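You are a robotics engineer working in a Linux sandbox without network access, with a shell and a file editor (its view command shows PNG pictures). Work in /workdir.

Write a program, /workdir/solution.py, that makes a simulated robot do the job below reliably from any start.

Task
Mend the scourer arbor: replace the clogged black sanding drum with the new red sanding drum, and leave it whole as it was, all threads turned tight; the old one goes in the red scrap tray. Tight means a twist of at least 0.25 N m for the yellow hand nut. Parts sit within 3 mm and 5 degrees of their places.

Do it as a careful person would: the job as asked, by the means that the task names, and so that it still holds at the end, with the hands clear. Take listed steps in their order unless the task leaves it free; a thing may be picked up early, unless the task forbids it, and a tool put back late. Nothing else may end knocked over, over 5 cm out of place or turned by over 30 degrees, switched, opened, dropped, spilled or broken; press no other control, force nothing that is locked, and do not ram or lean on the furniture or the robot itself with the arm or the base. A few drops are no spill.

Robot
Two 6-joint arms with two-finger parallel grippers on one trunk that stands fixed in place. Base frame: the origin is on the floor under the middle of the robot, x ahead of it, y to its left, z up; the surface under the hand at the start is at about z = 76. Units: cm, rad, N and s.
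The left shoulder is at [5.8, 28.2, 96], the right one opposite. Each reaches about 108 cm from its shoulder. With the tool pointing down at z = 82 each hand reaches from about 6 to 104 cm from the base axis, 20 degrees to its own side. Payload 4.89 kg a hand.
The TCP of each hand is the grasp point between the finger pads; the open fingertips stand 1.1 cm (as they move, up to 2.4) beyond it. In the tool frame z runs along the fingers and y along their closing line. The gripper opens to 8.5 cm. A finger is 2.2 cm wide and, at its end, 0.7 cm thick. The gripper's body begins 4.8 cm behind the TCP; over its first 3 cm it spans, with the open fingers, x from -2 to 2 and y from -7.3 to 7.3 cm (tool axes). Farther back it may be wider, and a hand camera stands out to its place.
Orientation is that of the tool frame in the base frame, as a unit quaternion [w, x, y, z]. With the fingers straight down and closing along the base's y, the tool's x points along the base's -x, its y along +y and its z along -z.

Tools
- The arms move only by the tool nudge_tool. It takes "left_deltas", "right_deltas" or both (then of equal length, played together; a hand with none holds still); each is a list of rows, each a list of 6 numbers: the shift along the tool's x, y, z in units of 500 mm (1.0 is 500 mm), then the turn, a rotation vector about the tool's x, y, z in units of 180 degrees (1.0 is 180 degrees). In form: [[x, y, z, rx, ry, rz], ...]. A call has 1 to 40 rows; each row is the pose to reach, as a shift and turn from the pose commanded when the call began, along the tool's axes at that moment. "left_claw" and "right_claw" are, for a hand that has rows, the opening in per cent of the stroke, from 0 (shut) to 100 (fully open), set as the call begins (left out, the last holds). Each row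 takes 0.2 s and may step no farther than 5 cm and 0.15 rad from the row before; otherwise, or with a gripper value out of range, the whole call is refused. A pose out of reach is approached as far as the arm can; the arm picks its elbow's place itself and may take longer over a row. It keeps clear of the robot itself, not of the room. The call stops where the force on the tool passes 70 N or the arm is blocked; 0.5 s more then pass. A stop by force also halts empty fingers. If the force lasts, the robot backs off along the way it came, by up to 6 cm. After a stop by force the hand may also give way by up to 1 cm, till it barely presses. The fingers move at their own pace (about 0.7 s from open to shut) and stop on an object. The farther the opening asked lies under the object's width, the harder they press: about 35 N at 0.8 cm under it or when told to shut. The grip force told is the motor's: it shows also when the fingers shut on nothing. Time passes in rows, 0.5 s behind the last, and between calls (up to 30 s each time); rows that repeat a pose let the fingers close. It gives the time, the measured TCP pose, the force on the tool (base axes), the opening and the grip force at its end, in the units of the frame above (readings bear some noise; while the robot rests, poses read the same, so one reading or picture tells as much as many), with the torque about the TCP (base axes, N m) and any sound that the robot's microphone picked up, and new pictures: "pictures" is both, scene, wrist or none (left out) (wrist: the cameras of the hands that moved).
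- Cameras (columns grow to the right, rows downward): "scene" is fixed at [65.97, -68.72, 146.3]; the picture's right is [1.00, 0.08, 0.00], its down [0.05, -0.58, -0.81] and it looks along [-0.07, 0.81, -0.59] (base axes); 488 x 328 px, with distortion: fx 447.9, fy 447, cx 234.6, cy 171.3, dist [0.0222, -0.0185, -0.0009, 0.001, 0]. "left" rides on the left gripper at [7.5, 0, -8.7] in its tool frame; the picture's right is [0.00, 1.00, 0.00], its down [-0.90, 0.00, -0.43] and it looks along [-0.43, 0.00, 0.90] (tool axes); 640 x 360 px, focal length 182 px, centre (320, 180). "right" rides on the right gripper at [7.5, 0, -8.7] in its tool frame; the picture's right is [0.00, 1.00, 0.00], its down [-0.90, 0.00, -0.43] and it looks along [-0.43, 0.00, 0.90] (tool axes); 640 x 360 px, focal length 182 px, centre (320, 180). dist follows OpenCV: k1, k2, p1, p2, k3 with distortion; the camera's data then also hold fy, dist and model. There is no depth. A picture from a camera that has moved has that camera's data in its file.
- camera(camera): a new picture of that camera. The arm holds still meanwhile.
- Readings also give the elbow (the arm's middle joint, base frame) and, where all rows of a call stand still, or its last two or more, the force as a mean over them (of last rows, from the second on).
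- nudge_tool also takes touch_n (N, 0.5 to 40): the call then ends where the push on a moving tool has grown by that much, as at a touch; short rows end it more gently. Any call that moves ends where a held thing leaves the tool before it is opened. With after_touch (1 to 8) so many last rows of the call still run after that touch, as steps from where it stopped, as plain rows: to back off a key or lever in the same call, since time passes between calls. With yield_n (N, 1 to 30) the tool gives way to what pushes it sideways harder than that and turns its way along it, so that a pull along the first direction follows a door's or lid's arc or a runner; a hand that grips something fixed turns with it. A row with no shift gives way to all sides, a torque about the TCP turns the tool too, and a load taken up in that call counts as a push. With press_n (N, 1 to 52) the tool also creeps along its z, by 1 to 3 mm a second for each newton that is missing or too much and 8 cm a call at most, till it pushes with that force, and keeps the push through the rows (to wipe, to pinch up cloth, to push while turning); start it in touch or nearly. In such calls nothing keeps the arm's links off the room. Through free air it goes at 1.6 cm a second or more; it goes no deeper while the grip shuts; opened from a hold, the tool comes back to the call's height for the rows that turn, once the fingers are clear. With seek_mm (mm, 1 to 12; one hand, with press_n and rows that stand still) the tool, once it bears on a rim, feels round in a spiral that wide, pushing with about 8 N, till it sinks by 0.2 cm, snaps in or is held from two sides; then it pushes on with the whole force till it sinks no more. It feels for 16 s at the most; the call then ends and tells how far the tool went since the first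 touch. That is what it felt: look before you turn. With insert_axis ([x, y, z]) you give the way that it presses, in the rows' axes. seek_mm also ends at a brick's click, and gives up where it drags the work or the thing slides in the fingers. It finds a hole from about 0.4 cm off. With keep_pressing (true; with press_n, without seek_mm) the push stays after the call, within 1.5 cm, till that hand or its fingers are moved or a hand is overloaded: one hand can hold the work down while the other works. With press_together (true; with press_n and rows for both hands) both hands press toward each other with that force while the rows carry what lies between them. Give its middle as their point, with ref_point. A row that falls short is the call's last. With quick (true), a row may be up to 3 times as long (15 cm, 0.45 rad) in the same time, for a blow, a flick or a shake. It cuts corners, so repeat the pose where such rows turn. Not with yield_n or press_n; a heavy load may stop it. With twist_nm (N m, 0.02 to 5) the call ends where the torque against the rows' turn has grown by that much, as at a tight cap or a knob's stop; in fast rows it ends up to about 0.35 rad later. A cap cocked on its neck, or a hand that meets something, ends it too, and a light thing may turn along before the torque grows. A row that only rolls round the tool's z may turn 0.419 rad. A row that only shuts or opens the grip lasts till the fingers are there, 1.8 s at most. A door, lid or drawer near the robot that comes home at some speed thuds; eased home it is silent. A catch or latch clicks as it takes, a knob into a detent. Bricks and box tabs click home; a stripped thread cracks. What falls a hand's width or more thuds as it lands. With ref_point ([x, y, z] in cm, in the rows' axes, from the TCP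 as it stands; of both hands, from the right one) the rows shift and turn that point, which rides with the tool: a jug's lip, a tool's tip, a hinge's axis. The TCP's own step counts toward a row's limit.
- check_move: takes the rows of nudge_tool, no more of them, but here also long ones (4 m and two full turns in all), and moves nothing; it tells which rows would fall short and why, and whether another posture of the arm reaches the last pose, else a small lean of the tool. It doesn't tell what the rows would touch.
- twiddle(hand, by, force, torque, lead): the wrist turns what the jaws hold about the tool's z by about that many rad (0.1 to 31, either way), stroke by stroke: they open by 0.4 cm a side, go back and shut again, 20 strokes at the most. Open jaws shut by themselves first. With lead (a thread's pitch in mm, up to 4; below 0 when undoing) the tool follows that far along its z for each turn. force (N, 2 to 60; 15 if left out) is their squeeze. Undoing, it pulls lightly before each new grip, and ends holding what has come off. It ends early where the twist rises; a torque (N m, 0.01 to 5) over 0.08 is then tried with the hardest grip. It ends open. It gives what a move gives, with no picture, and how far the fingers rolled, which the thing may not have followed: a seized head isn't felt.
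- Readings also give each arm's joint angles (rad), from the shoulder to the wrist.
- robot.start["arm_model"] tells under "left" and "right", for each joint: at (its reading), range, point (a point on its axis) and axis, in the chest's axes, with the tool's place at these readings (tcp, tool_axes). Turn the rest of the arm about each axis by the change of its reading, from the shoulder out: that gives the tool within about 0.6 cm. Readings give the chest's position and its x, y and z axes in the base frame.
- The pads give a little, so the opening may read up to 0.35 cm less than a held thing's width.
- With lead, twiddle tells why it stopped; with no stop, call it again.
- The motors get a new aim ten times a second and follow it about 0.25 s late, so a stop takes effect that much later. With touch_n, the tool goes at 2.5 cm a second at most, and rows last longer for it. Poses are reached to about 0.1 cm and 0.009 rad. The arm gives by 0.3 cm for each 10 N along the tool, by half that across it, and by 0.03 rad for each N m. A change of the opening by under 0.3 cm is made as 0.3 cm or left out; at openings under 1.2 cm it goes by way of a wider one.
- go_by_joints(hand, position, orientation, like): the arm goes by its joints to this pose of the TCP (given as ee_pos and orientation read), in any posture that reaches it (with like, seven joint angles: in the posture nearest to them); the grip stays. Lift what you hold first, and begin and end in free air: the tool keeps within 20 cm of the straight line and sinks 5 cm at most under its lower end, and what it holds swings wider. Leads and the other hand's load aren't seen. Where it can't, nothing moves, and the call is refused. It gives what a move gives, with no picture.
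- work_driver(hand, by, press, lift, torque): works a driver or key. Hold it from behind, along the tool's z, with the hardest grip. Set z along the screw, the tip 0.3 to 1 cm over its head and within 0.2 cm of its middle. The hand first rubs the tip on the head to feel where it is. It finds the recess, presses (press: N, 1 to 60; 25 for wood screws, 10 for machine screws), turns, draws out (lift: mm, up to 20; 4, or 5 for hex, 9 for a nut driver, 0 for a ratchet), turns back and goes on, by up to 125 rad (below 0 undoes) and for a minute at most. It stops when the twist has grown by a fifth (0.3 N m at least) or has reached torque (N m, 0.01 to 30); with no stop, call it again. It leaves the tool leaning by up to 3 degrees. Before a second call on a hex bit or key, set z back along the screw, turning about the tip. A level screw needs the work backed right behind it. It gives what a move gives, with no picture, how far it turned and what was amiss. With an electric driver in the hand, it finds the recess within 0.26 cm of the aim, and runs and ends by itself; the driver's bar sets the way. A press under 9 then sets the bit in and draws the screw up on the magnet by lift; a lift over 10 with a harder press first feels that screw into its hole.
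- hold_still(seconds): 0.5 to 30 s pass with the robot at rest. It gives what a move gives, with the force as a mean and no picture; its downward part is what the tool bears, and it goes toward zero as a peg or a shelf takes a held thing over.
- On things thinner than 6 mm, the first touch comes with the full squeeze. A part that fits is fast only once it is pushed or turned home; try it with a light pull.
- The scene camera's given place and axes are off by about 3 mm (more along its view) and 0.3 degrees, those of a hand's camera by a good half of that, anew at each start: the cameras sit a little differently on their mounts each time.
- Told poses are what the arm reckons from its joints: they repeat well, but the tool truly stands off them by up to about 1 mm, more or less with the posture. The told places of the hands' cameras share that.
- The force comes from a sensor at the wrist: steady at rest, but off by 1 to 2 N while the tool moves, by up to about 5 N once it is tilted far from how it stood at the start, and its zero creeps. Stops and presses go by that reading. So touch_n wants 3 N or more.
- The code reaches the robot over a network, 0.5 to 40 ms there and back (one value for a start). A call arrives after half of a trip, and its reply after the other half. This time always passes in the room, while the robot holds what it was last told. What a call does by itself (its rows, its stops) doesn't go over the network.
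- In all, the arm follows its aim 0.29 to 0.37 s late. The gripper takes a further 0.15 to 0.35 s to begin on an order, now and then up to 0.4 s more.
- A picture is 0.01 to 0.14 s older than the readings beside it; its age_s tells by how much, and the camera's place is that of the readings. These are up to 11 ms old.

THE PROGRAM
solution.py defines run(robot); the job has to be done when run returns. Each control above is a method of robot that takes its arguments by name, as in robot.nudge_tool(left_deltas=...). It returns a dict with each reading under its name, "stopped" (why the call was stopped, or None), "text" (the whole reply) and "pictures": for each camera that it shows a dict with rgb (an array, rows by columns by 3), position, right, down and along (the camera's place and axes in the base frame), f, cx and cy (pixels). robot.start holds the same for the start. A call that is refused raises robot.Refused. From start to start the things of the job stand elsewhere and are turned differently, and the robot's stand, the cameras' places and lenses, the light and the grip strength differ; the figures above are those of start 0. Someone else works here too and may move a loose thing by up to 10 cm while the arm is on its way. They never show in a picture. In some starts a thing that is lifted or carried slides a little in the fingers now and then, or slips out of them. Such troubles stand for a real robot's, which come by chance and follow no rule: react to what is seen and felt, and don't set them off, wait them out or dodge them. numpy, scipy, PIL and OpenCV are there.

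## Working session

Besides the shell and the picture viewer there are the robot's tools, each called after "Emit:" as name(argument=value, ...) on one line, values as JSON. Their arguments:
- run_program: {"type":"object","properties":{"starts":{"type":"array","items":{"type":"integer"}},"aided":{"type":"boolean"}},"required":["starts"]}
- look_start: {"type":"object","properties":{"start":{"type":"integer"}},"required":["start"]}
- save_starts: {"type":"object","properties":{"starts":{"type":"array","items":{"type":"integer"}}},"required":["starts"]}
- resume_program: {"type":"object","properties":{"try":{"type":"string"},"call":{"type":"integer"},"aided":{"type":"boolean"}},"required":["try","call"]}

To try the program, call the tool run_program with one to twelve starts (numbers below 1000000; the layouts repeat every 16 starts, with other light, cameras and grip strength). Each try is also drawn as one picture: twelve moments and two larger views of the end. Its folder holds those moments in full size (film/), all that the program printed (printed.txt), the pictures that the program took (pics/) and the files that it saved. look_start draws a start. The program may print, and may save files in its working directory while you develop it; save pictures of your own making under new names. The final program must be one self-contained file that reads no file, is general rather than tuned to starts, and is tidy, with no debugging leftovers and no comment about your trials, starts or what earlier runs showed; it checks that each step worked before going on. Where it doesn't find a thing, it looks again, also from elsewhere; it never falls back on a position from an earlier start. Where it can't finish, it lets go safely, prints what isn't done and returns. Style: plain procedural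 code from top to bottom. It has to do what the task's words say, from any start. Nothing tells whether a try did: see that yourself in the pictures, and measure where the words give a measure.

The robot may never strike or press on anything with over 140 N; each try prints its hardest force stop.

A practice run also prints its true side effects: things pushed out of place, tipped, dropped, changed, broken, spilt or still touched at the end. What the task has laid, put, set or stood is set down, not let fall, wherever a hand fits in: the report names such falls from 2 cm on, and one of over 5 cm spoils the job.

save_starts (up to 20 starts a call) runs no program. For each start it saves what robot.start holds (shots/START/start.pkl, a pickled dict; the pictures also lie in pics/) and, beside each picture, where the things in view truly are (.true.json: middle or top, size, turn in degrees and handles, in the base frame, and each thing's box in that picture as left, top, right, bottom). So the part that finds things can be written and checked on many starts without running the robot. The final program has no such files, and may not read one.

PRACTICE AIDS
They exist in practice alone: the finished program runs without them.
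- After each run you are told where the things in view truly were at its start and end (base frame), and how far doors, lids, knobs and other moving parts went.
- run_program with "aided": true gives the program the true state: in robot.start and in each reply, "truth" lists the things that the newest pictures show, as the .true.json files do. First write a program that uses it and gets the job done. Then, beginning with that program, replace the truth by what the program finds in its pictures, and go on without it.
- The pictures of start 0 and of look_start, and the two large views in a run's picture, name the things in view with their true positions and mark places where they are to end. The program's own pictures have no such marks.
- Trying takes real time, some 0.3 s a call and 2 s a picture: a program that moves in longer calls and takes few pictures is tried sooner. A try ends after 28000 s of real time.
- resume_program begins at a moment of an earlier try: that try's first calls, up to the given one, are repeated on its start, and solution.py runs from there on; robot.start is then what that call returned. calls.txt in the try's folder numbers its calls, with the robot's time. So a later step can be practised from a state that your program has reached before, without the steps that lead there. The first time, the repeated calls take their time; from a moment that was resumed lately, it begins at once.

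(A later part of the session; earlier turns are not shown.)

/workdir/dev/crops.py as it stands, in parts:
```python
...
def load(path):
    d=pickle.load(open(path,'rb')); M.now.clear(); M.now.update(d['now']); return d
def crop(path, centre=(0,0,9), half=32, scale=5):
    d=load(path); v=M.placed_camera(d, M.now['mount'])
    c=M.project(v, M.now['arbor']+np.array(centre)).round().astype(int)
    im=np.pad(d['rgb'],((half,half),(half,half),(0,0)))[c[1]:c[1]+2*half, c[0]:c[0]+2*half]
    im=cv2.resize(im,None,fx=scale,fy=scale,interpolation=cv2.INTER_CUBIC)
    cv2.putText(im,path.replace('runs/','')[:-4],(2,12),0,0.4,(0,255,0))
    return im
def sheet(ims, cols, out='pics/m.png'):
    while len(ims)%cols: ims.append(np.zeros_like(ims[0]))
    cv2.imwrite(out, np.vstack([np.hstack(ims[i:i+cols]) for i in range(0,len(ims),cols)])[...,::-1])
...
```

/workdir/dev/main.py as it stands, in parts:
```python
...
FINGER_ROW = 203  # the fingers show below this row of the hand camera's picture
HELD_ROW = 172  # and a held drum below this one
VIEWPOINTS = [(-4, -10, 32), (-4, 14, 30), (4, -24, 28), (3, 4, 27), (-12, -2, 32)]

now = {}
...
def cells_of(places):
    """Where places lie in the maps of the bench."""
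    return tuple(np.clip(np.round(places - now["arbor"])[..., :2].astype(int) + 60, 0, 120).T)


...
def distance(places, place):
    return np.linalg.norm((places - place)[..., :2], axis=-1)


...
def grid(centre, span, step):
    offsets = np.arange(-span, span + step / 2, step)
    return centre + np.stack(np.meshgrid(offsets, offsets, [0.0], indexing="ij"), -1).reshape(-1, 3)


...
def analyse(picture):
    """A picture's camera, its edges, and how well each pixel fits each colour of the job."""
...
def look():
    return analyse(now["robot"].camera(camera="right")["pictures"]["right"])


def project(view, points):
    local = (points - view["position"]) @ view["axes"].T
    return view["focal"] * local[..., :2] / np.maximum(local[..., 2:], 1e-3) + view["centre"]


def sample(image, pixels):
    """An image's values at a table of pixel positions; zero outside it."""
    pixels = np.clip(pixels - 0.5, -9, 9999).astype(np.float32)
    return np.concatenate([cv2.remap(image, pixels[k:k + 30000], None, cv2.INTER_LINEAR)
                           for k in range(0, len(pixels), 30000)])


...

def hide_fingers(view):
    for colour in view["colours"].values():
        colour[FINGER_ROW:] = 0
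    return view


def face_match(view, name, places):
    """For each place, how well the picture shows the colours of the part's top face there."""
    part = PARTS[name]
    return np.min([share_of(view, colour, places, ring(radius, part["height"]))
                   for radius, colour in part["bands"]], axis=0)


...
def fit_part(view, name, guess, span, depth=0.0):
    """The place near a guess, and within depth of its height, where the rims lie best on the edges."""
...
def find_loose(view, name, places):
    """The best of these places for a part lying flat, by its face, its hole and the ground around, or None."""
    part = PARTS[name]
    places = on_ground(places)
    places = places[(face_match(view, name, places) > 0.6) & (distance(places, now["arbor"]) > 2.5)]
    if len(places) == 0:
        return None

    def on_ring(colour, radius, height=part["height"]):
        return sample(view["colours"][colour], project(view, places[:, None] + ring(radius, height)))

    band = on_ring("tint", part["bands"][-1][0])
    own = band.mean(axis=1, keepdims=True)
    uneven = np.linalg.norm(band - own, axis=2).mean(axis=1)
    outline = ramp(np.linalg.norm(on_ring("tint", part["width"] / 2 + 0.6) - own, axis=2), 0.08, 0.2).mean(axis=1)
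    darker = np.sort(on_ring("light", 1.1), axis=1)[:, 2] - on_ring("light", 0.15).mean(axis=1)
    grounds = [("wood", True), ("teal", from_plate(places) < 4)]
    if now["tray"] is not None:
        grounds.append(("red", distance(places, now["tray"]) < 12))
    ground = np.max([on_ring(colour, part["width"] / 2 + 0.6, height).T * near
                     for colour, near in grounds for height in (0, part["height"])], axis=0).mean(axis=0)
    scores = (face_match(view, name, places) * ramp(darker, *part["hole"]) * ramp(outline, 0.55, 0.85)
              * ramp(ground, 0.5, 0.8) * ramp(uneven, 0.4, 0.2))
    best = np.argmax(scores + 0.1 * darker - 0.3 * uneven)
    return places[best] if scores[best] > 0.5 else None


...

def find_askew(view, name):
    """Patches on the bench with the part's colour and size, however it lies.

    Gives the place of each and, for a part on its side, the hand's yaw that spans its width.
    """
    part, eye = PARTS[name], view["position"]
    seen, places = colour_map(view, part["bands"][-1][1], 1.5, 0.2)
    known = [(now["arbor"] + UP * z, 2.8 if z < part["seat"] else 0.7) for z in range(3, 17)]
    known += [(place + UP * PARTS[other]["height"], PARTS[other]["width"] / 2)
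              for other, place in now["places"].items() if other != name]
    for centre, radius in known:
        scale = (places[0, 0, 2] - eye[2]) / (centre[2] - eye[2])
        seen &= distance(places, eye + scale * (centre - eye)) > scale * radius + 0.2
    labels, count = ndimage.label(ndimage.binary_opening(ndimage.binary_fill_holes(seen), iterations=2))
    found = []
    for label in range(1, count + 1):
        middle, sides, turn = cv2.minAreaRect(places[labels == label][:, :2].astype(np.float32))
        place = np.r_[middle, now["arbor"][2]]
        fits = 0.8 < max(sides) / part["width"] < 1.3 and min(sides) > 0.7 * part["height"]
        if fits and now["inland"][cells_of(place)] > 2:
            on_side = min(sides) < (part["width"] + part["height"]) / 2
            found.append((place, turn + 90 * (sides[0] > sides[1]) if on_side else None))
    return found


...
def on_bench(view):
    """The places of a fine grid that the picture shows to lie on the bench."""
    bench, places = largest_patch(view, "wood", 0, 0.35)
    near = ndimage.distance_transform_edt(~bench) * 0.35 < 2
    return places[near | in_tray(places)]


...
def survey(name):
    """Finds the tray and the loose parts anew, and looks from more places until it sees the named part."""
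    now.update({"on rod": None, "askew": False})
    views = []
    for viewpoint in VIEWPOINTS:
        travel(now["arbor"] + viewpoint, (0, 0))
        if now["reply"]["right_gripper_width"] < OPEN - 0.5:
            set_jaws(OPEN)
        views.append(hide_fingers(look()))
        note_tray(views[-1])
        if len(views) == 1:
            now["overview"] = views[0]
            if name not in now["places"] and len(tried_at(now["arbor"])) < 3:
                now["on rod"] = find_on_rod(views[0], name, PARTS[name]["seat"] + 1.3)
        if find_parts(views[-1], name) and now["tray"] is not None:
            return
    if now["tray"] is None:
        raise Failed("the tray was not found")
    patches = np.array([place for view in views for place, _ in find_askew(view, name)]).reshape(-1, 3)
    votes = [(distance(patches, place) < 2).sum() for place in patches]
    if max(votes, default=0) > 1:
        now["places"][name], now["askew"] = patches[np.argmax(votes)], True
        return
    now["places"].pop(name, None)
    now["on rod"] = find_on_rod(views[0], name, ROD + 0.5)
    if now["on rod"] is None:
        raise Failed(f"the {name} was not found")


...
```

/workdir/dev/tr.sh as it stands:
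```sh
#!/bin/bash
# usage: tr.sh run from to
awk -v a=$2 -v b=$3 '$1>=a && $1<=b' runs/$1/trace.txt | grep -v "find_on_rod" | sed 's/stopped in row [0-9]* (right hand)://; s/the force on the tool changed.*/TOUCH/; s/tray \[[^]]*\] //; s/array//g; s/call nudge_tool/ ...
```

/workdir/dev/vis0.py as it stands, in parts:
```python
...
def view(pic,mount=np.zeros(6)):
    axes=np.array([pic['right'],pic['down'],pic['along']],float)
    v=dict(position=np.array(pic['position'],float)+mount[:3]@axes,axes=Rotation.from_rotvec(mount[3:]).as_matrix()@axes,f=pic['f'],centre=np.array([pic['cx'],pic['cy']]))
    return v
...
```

```bash
cd /workdir && dev/tr.sh 021_start52 560 760 230 | grep -v "look " | head -70
```

```text
 560 survey lower spacer rod None {'nut': (-4.9, -14.0), 'flange': (5.5, -14.0), 'felt bob': (-11.0, 10.0), 'upper spacer': (-13.2, -7.0), 'blue drum': (-1.9, 14.0), 'lower spacer': (10.0, -5.0), 'old drum': (-9.5, 25.6)} 
 560 == put_on (lower spacer)
 560 == hover_over (lower spacer (-120.00 45.00))
 568 ['right_claw'] [ 9.59 -5.67 7.13] F [-1.05, 1.43, 1.45] Tz -0.14 w 5.25 g 0.1 
 568 == let_go ()
 579 ['right_claw'] [ -4.03 -10. 32. ] F [-0.69, 0.19, -0.51] Tz 0.0 w 8.53 g 0.0 
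 590 find_askew (view lower spacer) -> (([ 2.05 -25.45 0. ] None))
 590 find_askew (view lower spacer) -> (([ 1.7 -12. 0. ] None) ([ 2.24 -18.45 0. ] None) ([ 11.29 -20.49 0. ] 156.80))
 590 find_askew (view lower spacer) -> ()
 590 find_askew (view lower spacer) -> (([ 2.5 -24.7 0. ] None))
 590 find_askew (view lower spacer) -> ()
 590 survey lower spacer rod None {'nut': (-4.9, -14.0), 'flange': (5.5, -14.0), 'felt bob': (-11.3, 10.0), 'upper spacer': (-12.8, -7.0), 'blue drum': (-1.9, 14.0), 'lower spacer': (2.0, -25.5), 'old drum': (-9.5, 25.6)} 
 590 == put_on (lower spacer)
 590 == take_off (lower spacer)
 590 == gather (lower spacer)
 596 find_askew (view lower spacer) -> ()
 600 ['right_claw'] [ 2.1 -25.45 10.08] F [-0.98, 0.11, 0.13] Tz 0.0 w 5.64 g 0.0 
 607 ['touch_n'] [ 2.16 -25.46 2.03] F [-0.5, 0.1, 1.0] Tz -0.01 w 5.64 g 0.0 TOUCH
 607 feel_down (9.00 0.25 4) -> True
 610 ['right_claw'] [ 2.15 -25.47 2.59] F [-0.76, -0.13, -0.61] Tz -0.02 w 2.24 g 0.1 
 612 ['right_claw'] [ 2.15 -25.47 2.59] F [-0.77, -0.12, -0.62] Tz -0.03 w 2.24 g 0.1 
 614 ['right_claw'] [ 2.15 -25.47 2.59] F [-0.78, -0.11, -0.6] Tz -0.03 w 4.73 g 0.0 
 614 == let_go ()
 623 ['right_claw'] [ -3.99 -10.03 32.04] F [-1.03, 0.2, -0.17] Tz 0.0 w 8.53 g 0.0 
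 634 find_askew (view lower spacer) -> (([ 1.88 -25.45 0. ] None))
 634 find_askew (view lower spacer) -> (([ 2. -11.6 0. ] None) ([ 2.47 -18.23 0. ] None))
 634 find_askew (view lower spacer) -> ()
 634 find_askew (view lower spacer) -> (([ 2.35 -24.72 0. ] None))
 634 find_askew (view lower spacer) -> ()
 634 survey lower spacer rod None {'nut': (-4.9, -14.0), 'flange': (5.2, -13.6), 'felt bob': (-11.3, 10.0), 'upper spacer': (-12.8, -7.0), 'blue drum': (-1.9, 14.0), 'lower spacer': (1.9, -25.5), 'old drum': (-9.8, 25.6)} 
 634 == put_on (lower spacer)
 634 == take_off (lower spacer)
 634 == gather (lower spacer)
 640 find_askew (view lower spacer) -> ()
 644 ['right_claw'] [ 1.91 -25.37 10.13] F [-1.11, 0.28, 0.37] Tz -0.01 w 5.64 g 0.0 
 651 ['touch_n'] [ 1.89 -25.42 2.05] F [-1.2, 0.8, 0.9] Tz 0.0 w 5.64 g 0.1 TOUCH
 651 feel_down (9.00 0.25 4) -> True
 654 ['right_claw'] [ 1.85 -25.42 2.6 ] F [-0.95, -0.15, -0.15] Tz -0.06 w 2.24 g 0.1 
 656 ['right_claw'] [ 1.85 -25.42 2.6 ] F [-0.98, -0.18, -0.15] Tz -0.06 w 2.24 g 0.0 
 658 ['right_claw'] [ 1.85 -25.42 2.6 ] F [-0.98, -0.17, -0.14] Tz -0.05 w 4.73 g 0.0 
 658 == let_go ()
 668 ['right_claw'] [-3.99 -9.98 32.01] F [-1.08, 0.17, -0.09] Tz -0.02 w 8.53 g 0.1 
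 678 find_askew (view lower spacer) -> (([ 2. -25.5 0. ] None))
 678 find_askew (view lower spacer) -> (([ -3.3 -28. 0. ] 0.00) ([ 1.85 -11.65 0. ] None) ([ 2.28 -18.44 0. ] None) ([ 11.2 -20.6 0. ] 156.80))
 678 find_askew (view lower spacer) -> ()
 678 find_askew (view lower spacer) -> (([ 2.35 -24.75 0. ] None))
 678 find_askew (view lower spacer) -> ()
 678 survey lower spacer rod None {'nut': (-4.9, -14.0), 'flange': (5.2, -13.6), 'felt bob': (-11.3, 10.0), 'upper spacer': (-12.8, -7.0), 'blue drum': (-1.9, 14.0), 'lower spacer': (2.0, -25.5), 'old drum': (-9.8, 25.6)} 
 678 == put_on (lower spacer)
 678 == take_off (lower spacer)
 678 == gather (lower spacer)
 684 find_askew (view lower spacer) -> ()
 688 ['right_claw'] [ 2.02 -25.48 10.05] F [-0.85, 0.05, 0.31] Tz -0.01 w 5.64 g 0.1 
 696 ['touch_n'] [ 1.97 -25.4 2.05] F [-1.2, 0.2, 0.9] Tz -0.01 w 5.64 g 0.0 TOUCH
 696 feel_down (9.00 0.25 4) -> True
 699 ['right_claw'] [ 2. -25.41 2.65] F [-1.52, -0.02, -0.05] Tz -0.03 w 2.24 g 0.2 
 700 ['right_claw'] [ 2. -25.41 2.65] F [-1.52, -0.05, -0.03] Tz -0.04 w 2.24 g 0.0 
 702 ['right_claw'] [ 2. -25.41 2.65] F [-1.5, -0.04, -0.03] Tz -0.03 w 4.73 g 0.1 
 702 == let_go ()
 711 ['right_claw'] [ -3.97 -10.14 32.13] F [-0.94, -0.14, -0.26] Tz -0.04 w 8.53 g 0.0 
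 722 find_askew (view lower spacer) -> (([ 2. -25.5 0. ] None))
 722 find_askew (view lower spacer) -> (([ 1.65 -12.27 0. ] None) ([ 2.6 -18.1 0. ] None) ([4.55 1.95 0. ] None) ([ 11.33 -20.31 0. ] 161.57))
 722 find_askew (view lower spacer) -> ()
 722 find_askew (view lower spacer) -> (([ 2.8 -24.8 0. ] None))
 722 find_askew (view lower spacer) -> ()
 722 survey lower spacer rod None {'nut': (-4.9, -14.0), 'flange': (5.5, -14.0), 'felt bob': (-11.3, 10.0), 'upper spacer': (-13.2, -7.0), 'blue drum': (-1.9, 14.0), 'lower spacer': (2.0, -25.5), 'old drum': (-9.8, 25.6)} 
 722 == put_on (lower spacer)
 722 == take_off (lower spacer)
 722 == gather (lower spacer)
 727 find_askew (view lower spacer) -> ()
```

View /workdir/runs/021_start52/film.png

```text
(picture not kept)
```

```bash
cd /workdir && cat dev/test_askew.py; awk '$1>=579 && $1<=596 && $2=="look"' runs/021_start52/trace.txt; cat > /tmp/a.py <<'E'
import sys,pickle,numpy as np,cv2,glob
sys.path.insert(0,'dev')
import main as M
from crops import *
ims=[]
ns=[int(l.split()[2]) for l in open('runs/021_start52/trace.txt') if l.split()[1]=='look' and 579<=int(l.split()[0])<=596]
for n in ns:
    d=load(f'runs/021_start52/p{n:03d}.pkl'); im=d['rgb'].copy()
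    cv2.polylines(im,[np.array([(0,203),(262,203),(262,290),(378,290),(378,203),(640,203)],np.int32)],False,(0,255,0),1)
    ims.append(im)
sheet(ims,2)
E
python /tmp/a.py
```

```text
import sys,glob,pickle,time,numpy as np
sys.path.insert(0,'dev'); import main as M; from crops import *
key = {"lower spacer": "spacer","upper spacer":"spacer", "old drum": "black", "new drum": "new red", "blue drum": "blue", "felt bob": "felt","nut":"nut","flange":"flange"}
n=miss=0; errs=[]
for run in sys.argv[1:]:
    seen=set()
    for nm,on,p in surveys(run):
        d=load(p)
        if on or not d['truth']: continue
        v=M.hide_fingers(M.analyse(d)); A=M.now['arbor']
        T=[t for t in d['truth'] if key[nm] in t['name'] and 'centre' in t and M.distance(np.array(t['centre']),A)>1]
        if 'spacer' in nm and len(T)>1 and nm in M.now['places']: T=[min(T,key=lambda t:M.distance(np.array(t['centre']),M.now['places'][nm]))]
        t0=time.time(); f=M.find_askew(v,nm); dt=time.time()-t0
        good=[x for x in f if any(M.distance(x[0],np.array(t['centre']))<1.5 for t in T)]
        n+=1
        if good: errs.append(min(M.distance(good[0][0],np.array(t['centre'])) for t in T))
        if not good or len(f)>len(good) or good[0][1] is not None or any(3<t['tilt']<177 for t in T):
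            print(p[5:],nm,[((np.array(t['centre'])-A).round(1).tolist(),t['tilt']) for t in T],[((x[0]-A)[:2].round(1).tolist(),x[1]) for x in f])
print(n,len(errs),np.percentile(errs,[50,90,100]),dt)
   579    look 44
   582    look 45
   585    look 46
   588    look 47
   590    look 48
   596    look 49
```

View /workdir/pics/m.png

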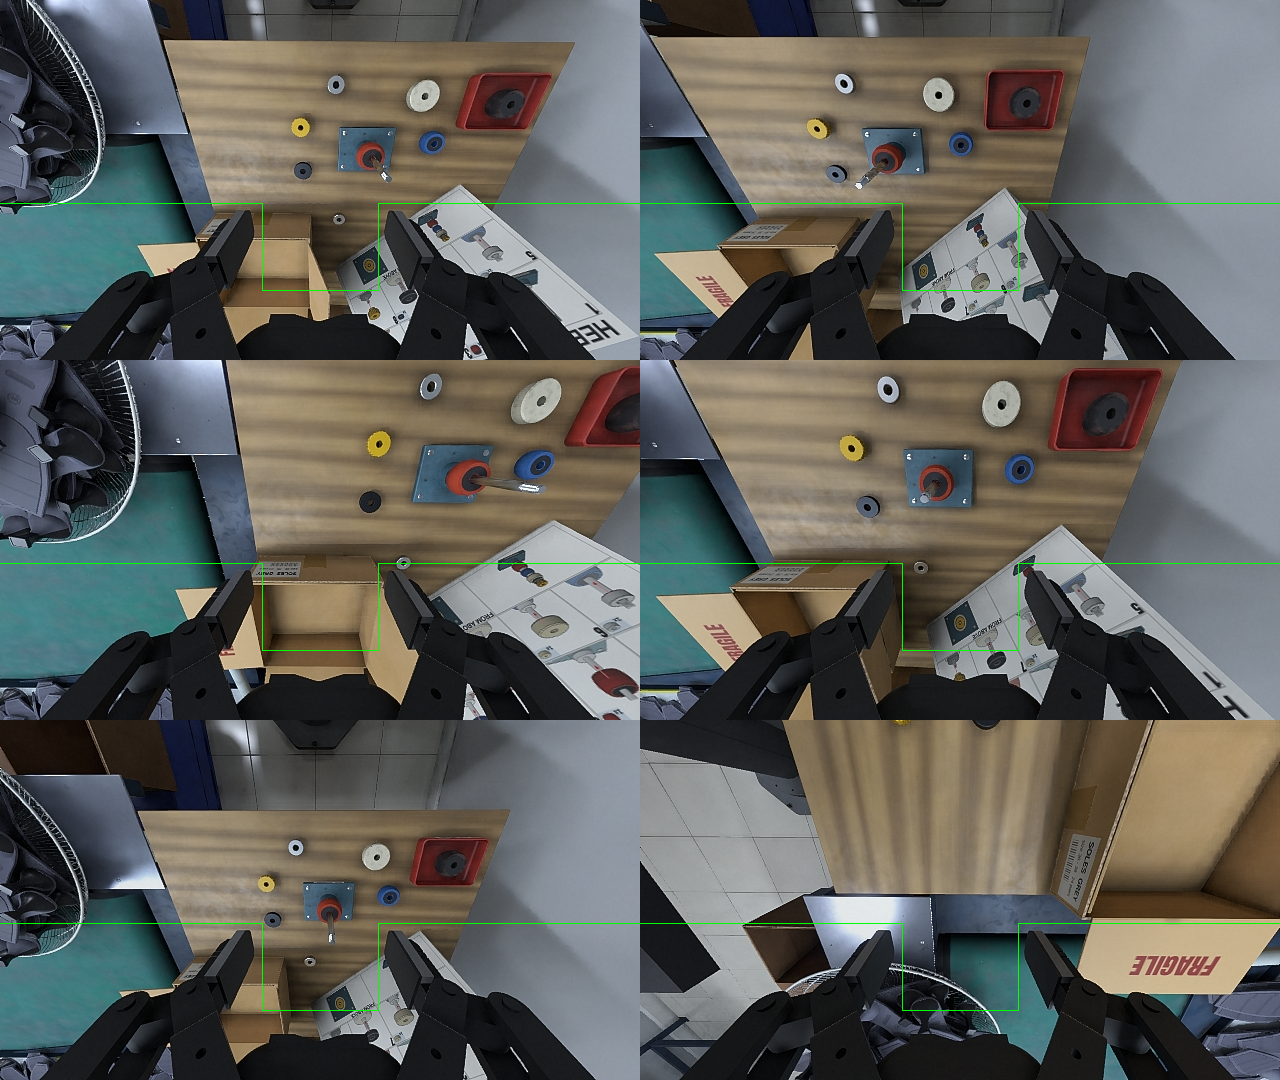

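```bash
cd /workdir && python - <<'E'
s=open('dev/main.py').read()
def rep(a,b,n=1):
    global s
    assert s.count(a)==n,(a,s.count(a))
    s=s.replace(a,b)
rep('''def hide_fingers(view):
    for colour in view["colours"].values():
        colour[FINGER_ROW:] = 0
    return view
''','''def hide_fingers(view, gap=0):
    """Blanks the rows that show the hand, but for a gap of so many columns between the open fingers."""
    for colour in view["colours"].values():
        colour[FINGER_ROW:, :320 - gap // 2] = colour[FINGER_ROW:, 320 + gap // 2:] = colour[PALM_ROW:] = 0
    return view
''')
rep('''HELD_ROW = 172  # and a held drum below this one
''','''HELD_ROW, PALM_ROW = 172, 280  # and a held drum and the palm below these
''')
rep('views.append(hide_fingers(look()))','views.append(hide_fingers(look(), gap=124))')
rep('''        fits = 0.8 < max(sides) / part["width"] < 1.3 and min(sides) > 0.7 * part["height"]
        if fits and now["inland"][cells_of(place)] > 2:
''','''        fits = 0.8 < max(sides) / part["width"] < 1.3 and min(sides) > 0.7 * part["height"]
        if fits and now["inland"][cells_of(place)] > 2 and contrast(view, places, labels == label) > 0.0:
''')
rep('''def find_askew(view, name):''','''def contrast(view, places, patch):
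    """How much a patch of a grid of places differs in tint from what lies around it."""
    around = ndimage.binary_dilation(patch, iterations=4) & ~ndimage.binary_dilation(patch, iterations=2)
    inner, outer = (sample(view["colours"]["tint"], project(view, places[area][:, None])) for area in (patch, around))
    return np.median(np.linalg.norm(outer - np.median(inner, axis=0), axis=2))


def find_askew(view, name):''')
open('dev/main.py','w').write(s)
E
cat > dev/test_far.py <<'E'
import sys,glob,pickle,numpy as np
sys.path.insert(0,'dev'); import main as M; from crops import *
from multiprocessing import Pool
_c=M.contrast; last=[]
def contrast(*a): last.append(_c(*a)); return last[-1]
M.contrast=contrast
def one(p):
    d=load(p)
    if 'inland' not in M.now or M.now['tray'] is None: return []
    A=M.now['arbor']; tcp,ax=d['tcp']
    if abs(ax[1,1]-1)>0.01 or tcp[2]-A[2]<25: return []
    v=M.hide_fingers(M.analyse(d),124); out=[]
    spots=M.on_bench(v); far=spots[spots[:,0]>A[0]+12.5]
    known=dict(M.now['places'])
    for nm in M.PARTS:
        if nm in ("nut's hub",'upper spacer'): continue
        f=M.find_loose(v,nm,far)
        if f is not None: out.append(('FAR',p,nm,(f-A)[:2].round(1).tolist()))
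        M.now['places']={}; last.clear()
        fs=M.find_askew(v,nm)
        for (pl,_),c in zip(fs,last):
            real=any(M.distance(pl,q)<2 for q in known.values())
            out.append(('ASK',p,nm,(pl-A)[:2].round(1).tolist(),real,round(float(c),2)))
    return out
if __name__=='__main__':
    ps=[p for r in sys.argv[2:] for p in sorted(glob.glob(r+'/p*.pkl'))][::int(sys.argv[1])]
    res=sum(Pool(6).map(one,ps,8),[]); pickle.dump(res,open('/tmp/far.pkl','wb'))
    for r in res:
        if r[0]=='FAR': print(*r)
    for nm in M.PARTS:
        for real in (True,False):
            c=[r[5] for r in res if r[0]=='ASK' and r[2]==nm and r[4]==real]
            if c: print(nm,real,len(c),np.percentile(c,[0,2,10,50,90,98,100]).round(2))
E
nproc; time python dev/test_far.py 2 runs/021_start* runs/020_start* 2>&1 | tail -70
```

```text
2
FAR runs/021_start52/p047.pkl lower spacer [18.8, -5.0]
FAR runs/021_start52/p053.pkl lower spacer [18.8, -5.0]
FAR runs/021_start52/p059.pkl lower spacer [18.8, -5.0]
FAR runs/021_start52/p065.pkl lower spacer [18.8, -5.0]
FAR runs/021_start52/p071.pkl lower spacer [18.8, -4.7]
FAR runs/021_start52/p077.pkl lower spacer [18.8, -4.7]
FAR runs/021_start52/p083.pkl lower spacer [18.8, -4.7]
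FAR runs/021_start52/p089.pkl lower spacer [18.8, -4.7]
FAR runs/021_start52/p095.pkl lower spacer [18.8, -5.0]
FAR runs/020_start38/p058.pkl felt bob [21.2, -30.9]
FAR runs/020_start41/p036.pkl felt bob [21.2, -35.5]
nut True 304 [0.45 0.49 0.55 0.68 0.84 1.   1.09]
nut False 10 [0.53 0.54 0.57 0.6  0.68 0.81 0.84]
flange True 229 [0.41 0.53 0.65 0.98 1.05 1.1  1.14]
flange False 5 [0.75 0.75 0.77 0.92 1.06 1.08 1.09]
felt bob True 237 [0.14 0.33 0.38 0.82 0.88 0.9  1.03]
felt bob False 179 [0.04 0.05 0.06 0.09 0.41 0.63 0.83]
blue drum True 139 [0.58 0.62 0.71 0.81 0.86 0.9  0.95]
blue drum False 51 [0.07 0.08 0.08 0.12 0.26 0.83 0.87]
lower spacer True 236 [0.06 0.07 0.48 0.56 0.66 0.72 0.97]
lower spacer False 439 [0.03 0.03 0.07 0.09 0.37 0.6  0.86]
old drum True 6 [0.81 0.81 0.81 0.81 0.83 0.84 0.84]
old drum False 4 [0.71 0.72 0.74 0.82 1.13 1.23 1.26]
new drum True 168 [0.49 0.53 0.56 0.63 0.7  0.79 1.28]
real	7m56.737s
user	14m40.468s
sys	0m33.363s
```

```bash
cd /workdir && cat > /tmp/a.py <<'E'
import sys,pickle,numpy as np,cv2,glob,collections
sys.path.insert(0,'dev')
import main as M
from crops import *
res=pickle.load(open('/tmp/far.pkl','rb'))
ims=[]
for r in res:
    if r[0]=='FAR':
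        d=load(r[1]); v=M.hide_fingers(M.analyse(d),124); pl=M.now['arbor']+np.r_[r[3],0]
        f=M.fit_part(v,r[2],pl,0.4)
        print(r, f is not None)
        if 'felt' in r[2] or len(ims)<1: ims.append(crop(r[1],np.r_[r[3],1.0]))
bad=[r for r in res if r[0]=='ASK' and not r[4] and r[5]>0.25]
print(len(bad))
c=collections.Counter((r[2],tuple((np.array(r[3])/4).round().astype(int)*4)) for r in bad)
print([(k[0],tuple(map(int,k[1])),n) for k,n in c.most_common(40)])
seen=set()
for r in bad:
    k=(r[2],tuple((np.array(r[3])/4).round().astype(int)*4))
    if k not in seen and c[k]>=2 and len(ims)<20:
        seen.add(k); im=crop(r[1],np.r_[r[3],1.5]); cv2.putText(im,f"{r[2]} {r[3]} {r[5]}",(2,300),0,0.5,(255,255,0)); ims.append(im)
sheet(ims,5)
E
python /tmp/a.py
```

```text
('FAR', 'runs/021_start52/p047.pkl', 'lower spacer', [18.8, -5.0]) True
('FAR', 'runs/021_start52/p053.pkl', 'lower spacer', [18.8, -5.0]) True
('FAR', 'runs/021_start52/p059.pkl', 'lower spacer', [18.8, -5.0]) True
('FAR', 'runs/021_start52/p065.pkl', 'lower spacer', [18.8, -5.0]) True
('FAR', 'runs/021_start52/p071.pkl', 'lower spacer', [18.8, -4.7]) True
('FAR', 'runs/021_start52/p077.pkl', 'lower spacer', [18.8, -4.7]) True
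('FAR', 'runs/021_start52/p083.pkl', 'lower spacer', [18.8, -4.7]) True
('FAR', 'runs/021_start52/p089.pkl', 'lower spacer', [18.8, -4.7]) True
('FAR', 'runs/021_start52/p095.pkl', 'lower spacer', [18.8, -5.0]) True
('FAR', 'runs/020_start38/p058.pkl', 'felt bob', [21.2, -30.9]) True
('FAR', 'runs/020_start41/p036.pkl', 'felt bob', [21.2, -35.5]) True
195
[('felt bob', (4, 4), 26), ('lower spacer', (4, 8), 24), ('lower spacer', (8, 0), 19), ('lower spacer', (0, 4), 18), ('felt bob', (-4, -4), 18), ('lower spacer', (0, 8), 9), ('nut', (8, 8), 8), ('lower spacer', (4, 0), 6), ('lower spacer', (4, -4), 6), ('felt bob', (8, -8), 4), ('lower spacer', (0, -4), 4), ('lower spacer', (4, 4), 3), ('felt bob', (8, 4), 3), ('felt bob', (4, -4), 3), ('lower spacer', (8, -4), 3), ('lower spacer', (-4, -4), 3), ('blue drum', (-4, 4), 2), ('lower spacer', (12, -12), 2), ('felt bob', (0, 12), 2), ('felt bob', (4, 12), 2), ('lower spacer', (8, 4), 2), ('felt bob', (8, -4), 2), ('old drum', (4, -4), 2), ('lower spacer', (8, -28), 2), ('blue drum', (-12, 0), 2), ('lower spacer', (-12, -8), 1), ('flange', (-8, -8), 1), ('old drum', (4, 8), 1), ('lower spacer', (0, 24), 1), ('old drum', (4, 0), 1), ('felt bob', (4, -24), 1), ('flange', (4, -24), 1), ('felt bob', (12, 8), 1), ('blue drum', (12, -8), 1), ('lower spacer', (-16, -16), 1), ('flange', (-8, -20), 1), ('flange', (-4, 12), 1), ('lower spacer', (-8, 0), 1), ('blue drum', (12, -4), 1), ('lower spacer', (12, -20), 1)]
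```

View /workdir/pics/m.png

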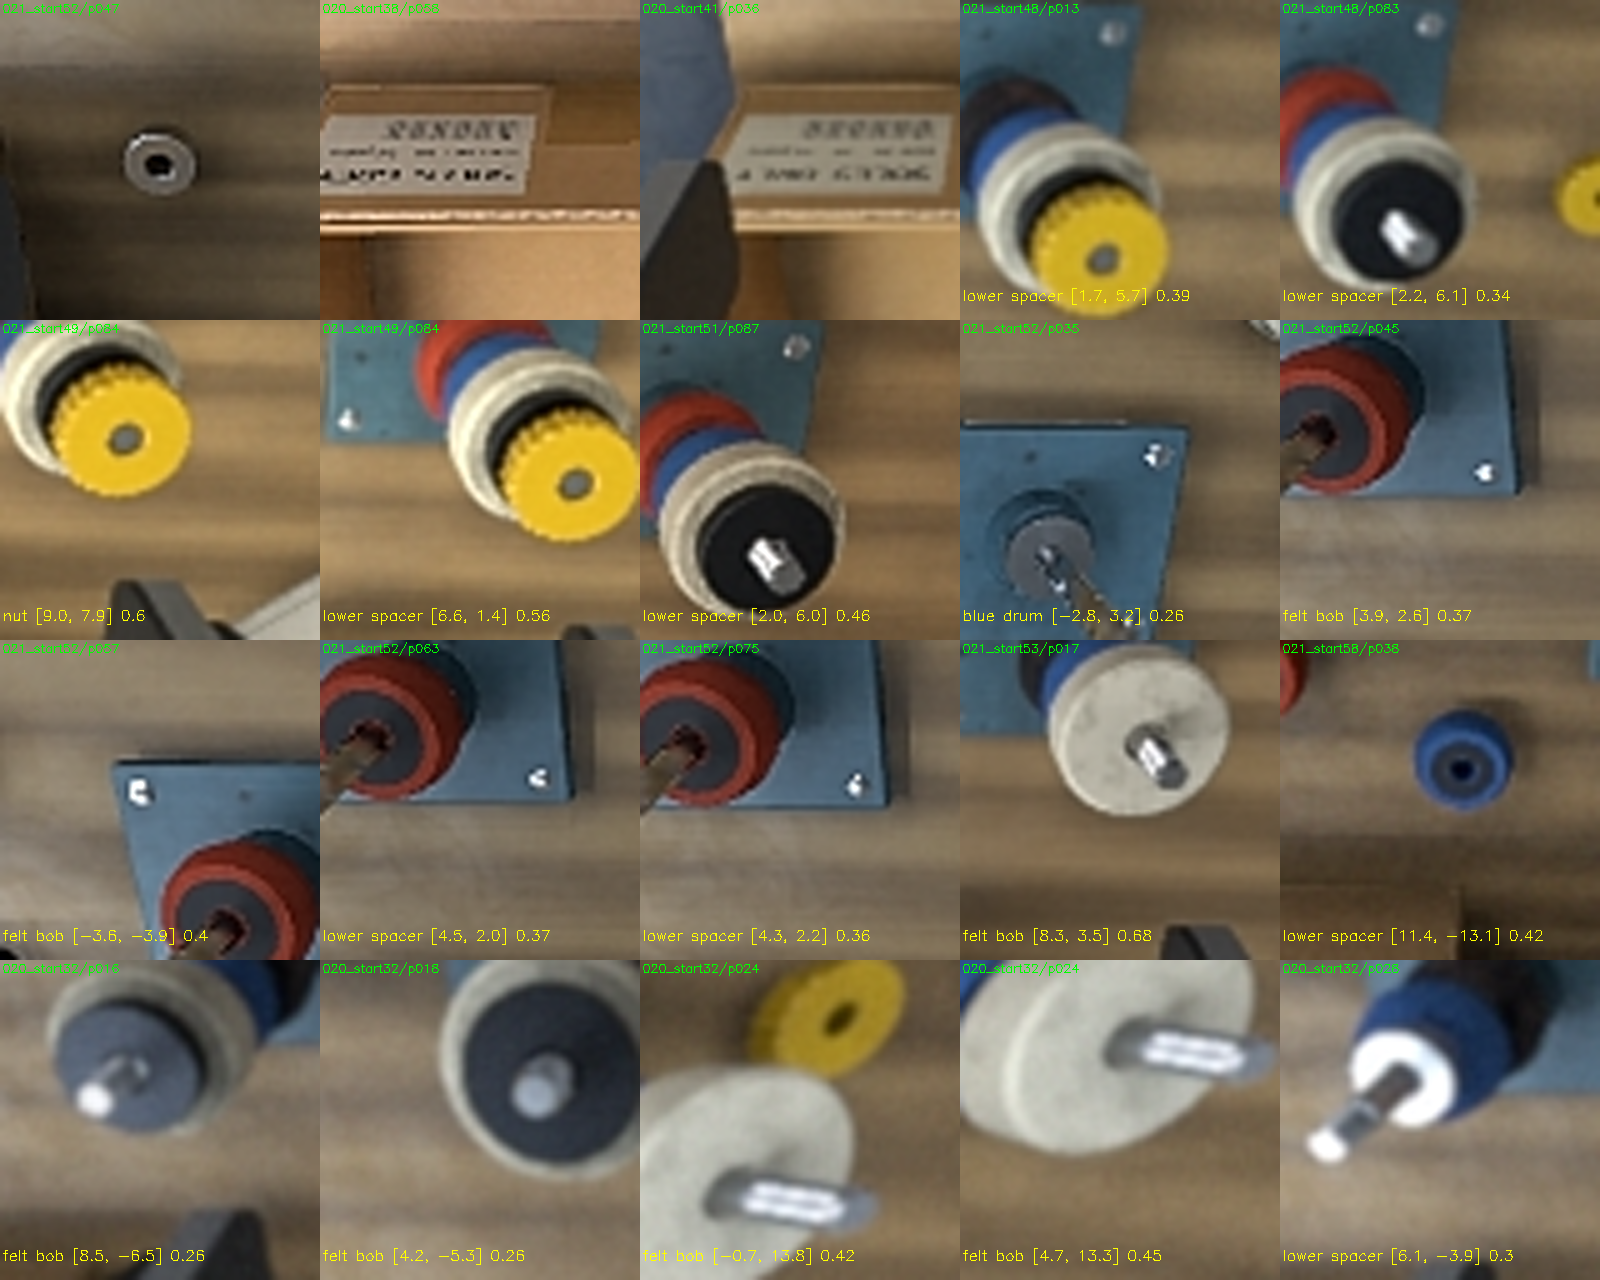

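```bash
cd /workdir && cat > /tmp/a.py <<'E'
import sys,pickle,numpy as np,cv2,glob,inspect
sys.path.insert(0,'dev')
import main as M
from crops import *
src=inspect.getsource(M.find_loose).replace("    return places[best] if","    print('   ',(places[best]-now['arbor']).round(1),'score %.2f face %.2f darker %.2f outline %.2f ground %.2f uneven %.2f'%(scores[best],face_match(view,name,places)[best],darker[best],outline[best],ground[best],uneven[best]))\n    return places[best] if")
exec(src,M.__dict__)
for p,nm in [(f'runs/021_start52/p{n:03d}.pkl','lower spacer') for n in range(44,49)]+[('runs/020_start38/p058.pkl','felt bob'),('runs/020_start41/p036.pkl','felt bob')]:
    d=load(p); v=M.hide_fingers(M.analyse(d),124); sp=M.on_bench(v); print(p)
    M.find_loose(v,nm,sp[sp[:,0]>M.now['arbor'][0]+12.5])
print('real ones')
for p in ['runs/021_start52/p044.pkl','runs/021_start52/p046.pkl','runs/020_start38/p058.pkl']:
    d=load(p); v=M.hide_fingers(M.analyse(d),124)
    for nm,pl in M.now['places'].items():
        print(nm,end=''); M.find_loose(v,nm,M.grid(pl,1.4,0.35))
E
python /tmp/a.py
```

```text
runs/021_start52/p044.pkl
    [19.1 -4.7  0. ] score 1.00 face 1.00 darker 1.53 outline 1.00 ground 1.00 uneven 0.04
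runs/021_start52/p045.pkl
    [25.8 10.   0. ] score 0.00 face 1.00 darker 0.06 outline 0.10 ground 0.20 uneven 0.04
runs/021_start52/p046.pkl
    [ 21.9 -29.9   0. ] score 0.18 face 0.69 darker 0.55 outline 0.70 ground 0.66 uneven 0.14
runs/021_start52/p047.pkl
    [18.8 -5.   0. ] score 0.64 face 0.64 darker 2.05 outline 1.00 ground 1.00 uneven 0.05
runs/021_start52/p048.pkl
    [19.1 -4.7  0. ] score 0.86 face 0.86 darker 1.64 outline 1.00 ground 1.00 uneven 0.06
runs/020_start38/p058.pkl
    [ 21.2 -30.9   0. ] score 0.54 face 0.64 darker 0.35 outline 0.81 ground 0.89 uneven 0.21
runs/020_start41/p036.pkl
    [ 21.2 -35.5   0. ] score 0.58 face 0.65 darker 0.23 outline 0.85 ground 0.87 uneven 0.18
real ones
nut    [ -4.9 -14.    0. ] score 1.00 face 1.00 darker 2.45 outline 1.00 ground 1.00 uneven 0.04
flange    [  5.5 -14.    0. ] score 0.93 face 0.93 darker 1.11 outline 1.00 ground 1.00 uneven 0.09
felt bob    [-10.6  10.    0. ] score 1.00 face 1.00 darker 1.30 outline 1.00 ground 1.00 uneven 0.02
upper spacer    [-13.2  -7.    0. ] score 1.00 face 1.00 darker 1.90 outline 1.00 ground 1.00 uneven 0.02
blue drum    [-1.9 14.   0. ] score 0.99 face 0.99 darker 0.53 outline 1.00 ground 1.00 uneven 0.10
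lower spacerold drum    [-9.5 25.6  0.4] score 1.00 face 1.00 darker 1.23 outline 1.00 ground 1.00 uneven 0.09
nut    [ -4.9 -14.    0. ] score 1.00 face 1.00 darker 1.72 outline 1.00 ground 1.00 uneven 0.02
flange    [  5.5 -14.    0. ] score 0.98 face 0.98 darker 0.25 outline 1.00 ground 1.00 uneven 0.08
felt bob    [-10.6  10.    0. ] score 1.00 face 1.00 darker 0.87 outline 1.00 ground 1.00 uneven 0.03
upper spacer    [-12.8  -7.    0. ] score 1.00 face 1.00 darker 1.60 outline 1.00 ground 1.00 uneven 0.01
blue drum    [-1.9 14.   0. ] score 1.00 face 1.00 darker 0.22 outline 1.00 ground 0.88 uneven 0.10
lower spacerold drumnut    [ -1.9 -15.    0. ] score 1.00 face 1.00 darker 2.29 outline 1.00 ground 1.00 uneven 0.02
flange    [-3.6 10.7  0. ] score 1.00 face 1.00 darker 1.67 outline 1.00 ground 1.00 uneven 0.03
felt bob    [-13.4  -2.6   0. ] score 0.00 face 0.68 darker -0.00 outline 0.98 ground 0.70 uneven 0.36
upper spacer    [-9.9  0.9  0. ] score 1.00 face 1.00 darker 1.55 outline 1.00 ground 1.00 uneven 0.03
blue drum    [11.4 -4.7  0. ] score 1.00 face 1.00 darker 0.56 outline 1.00 ground 1.00 uneven 0.13
old drum
```

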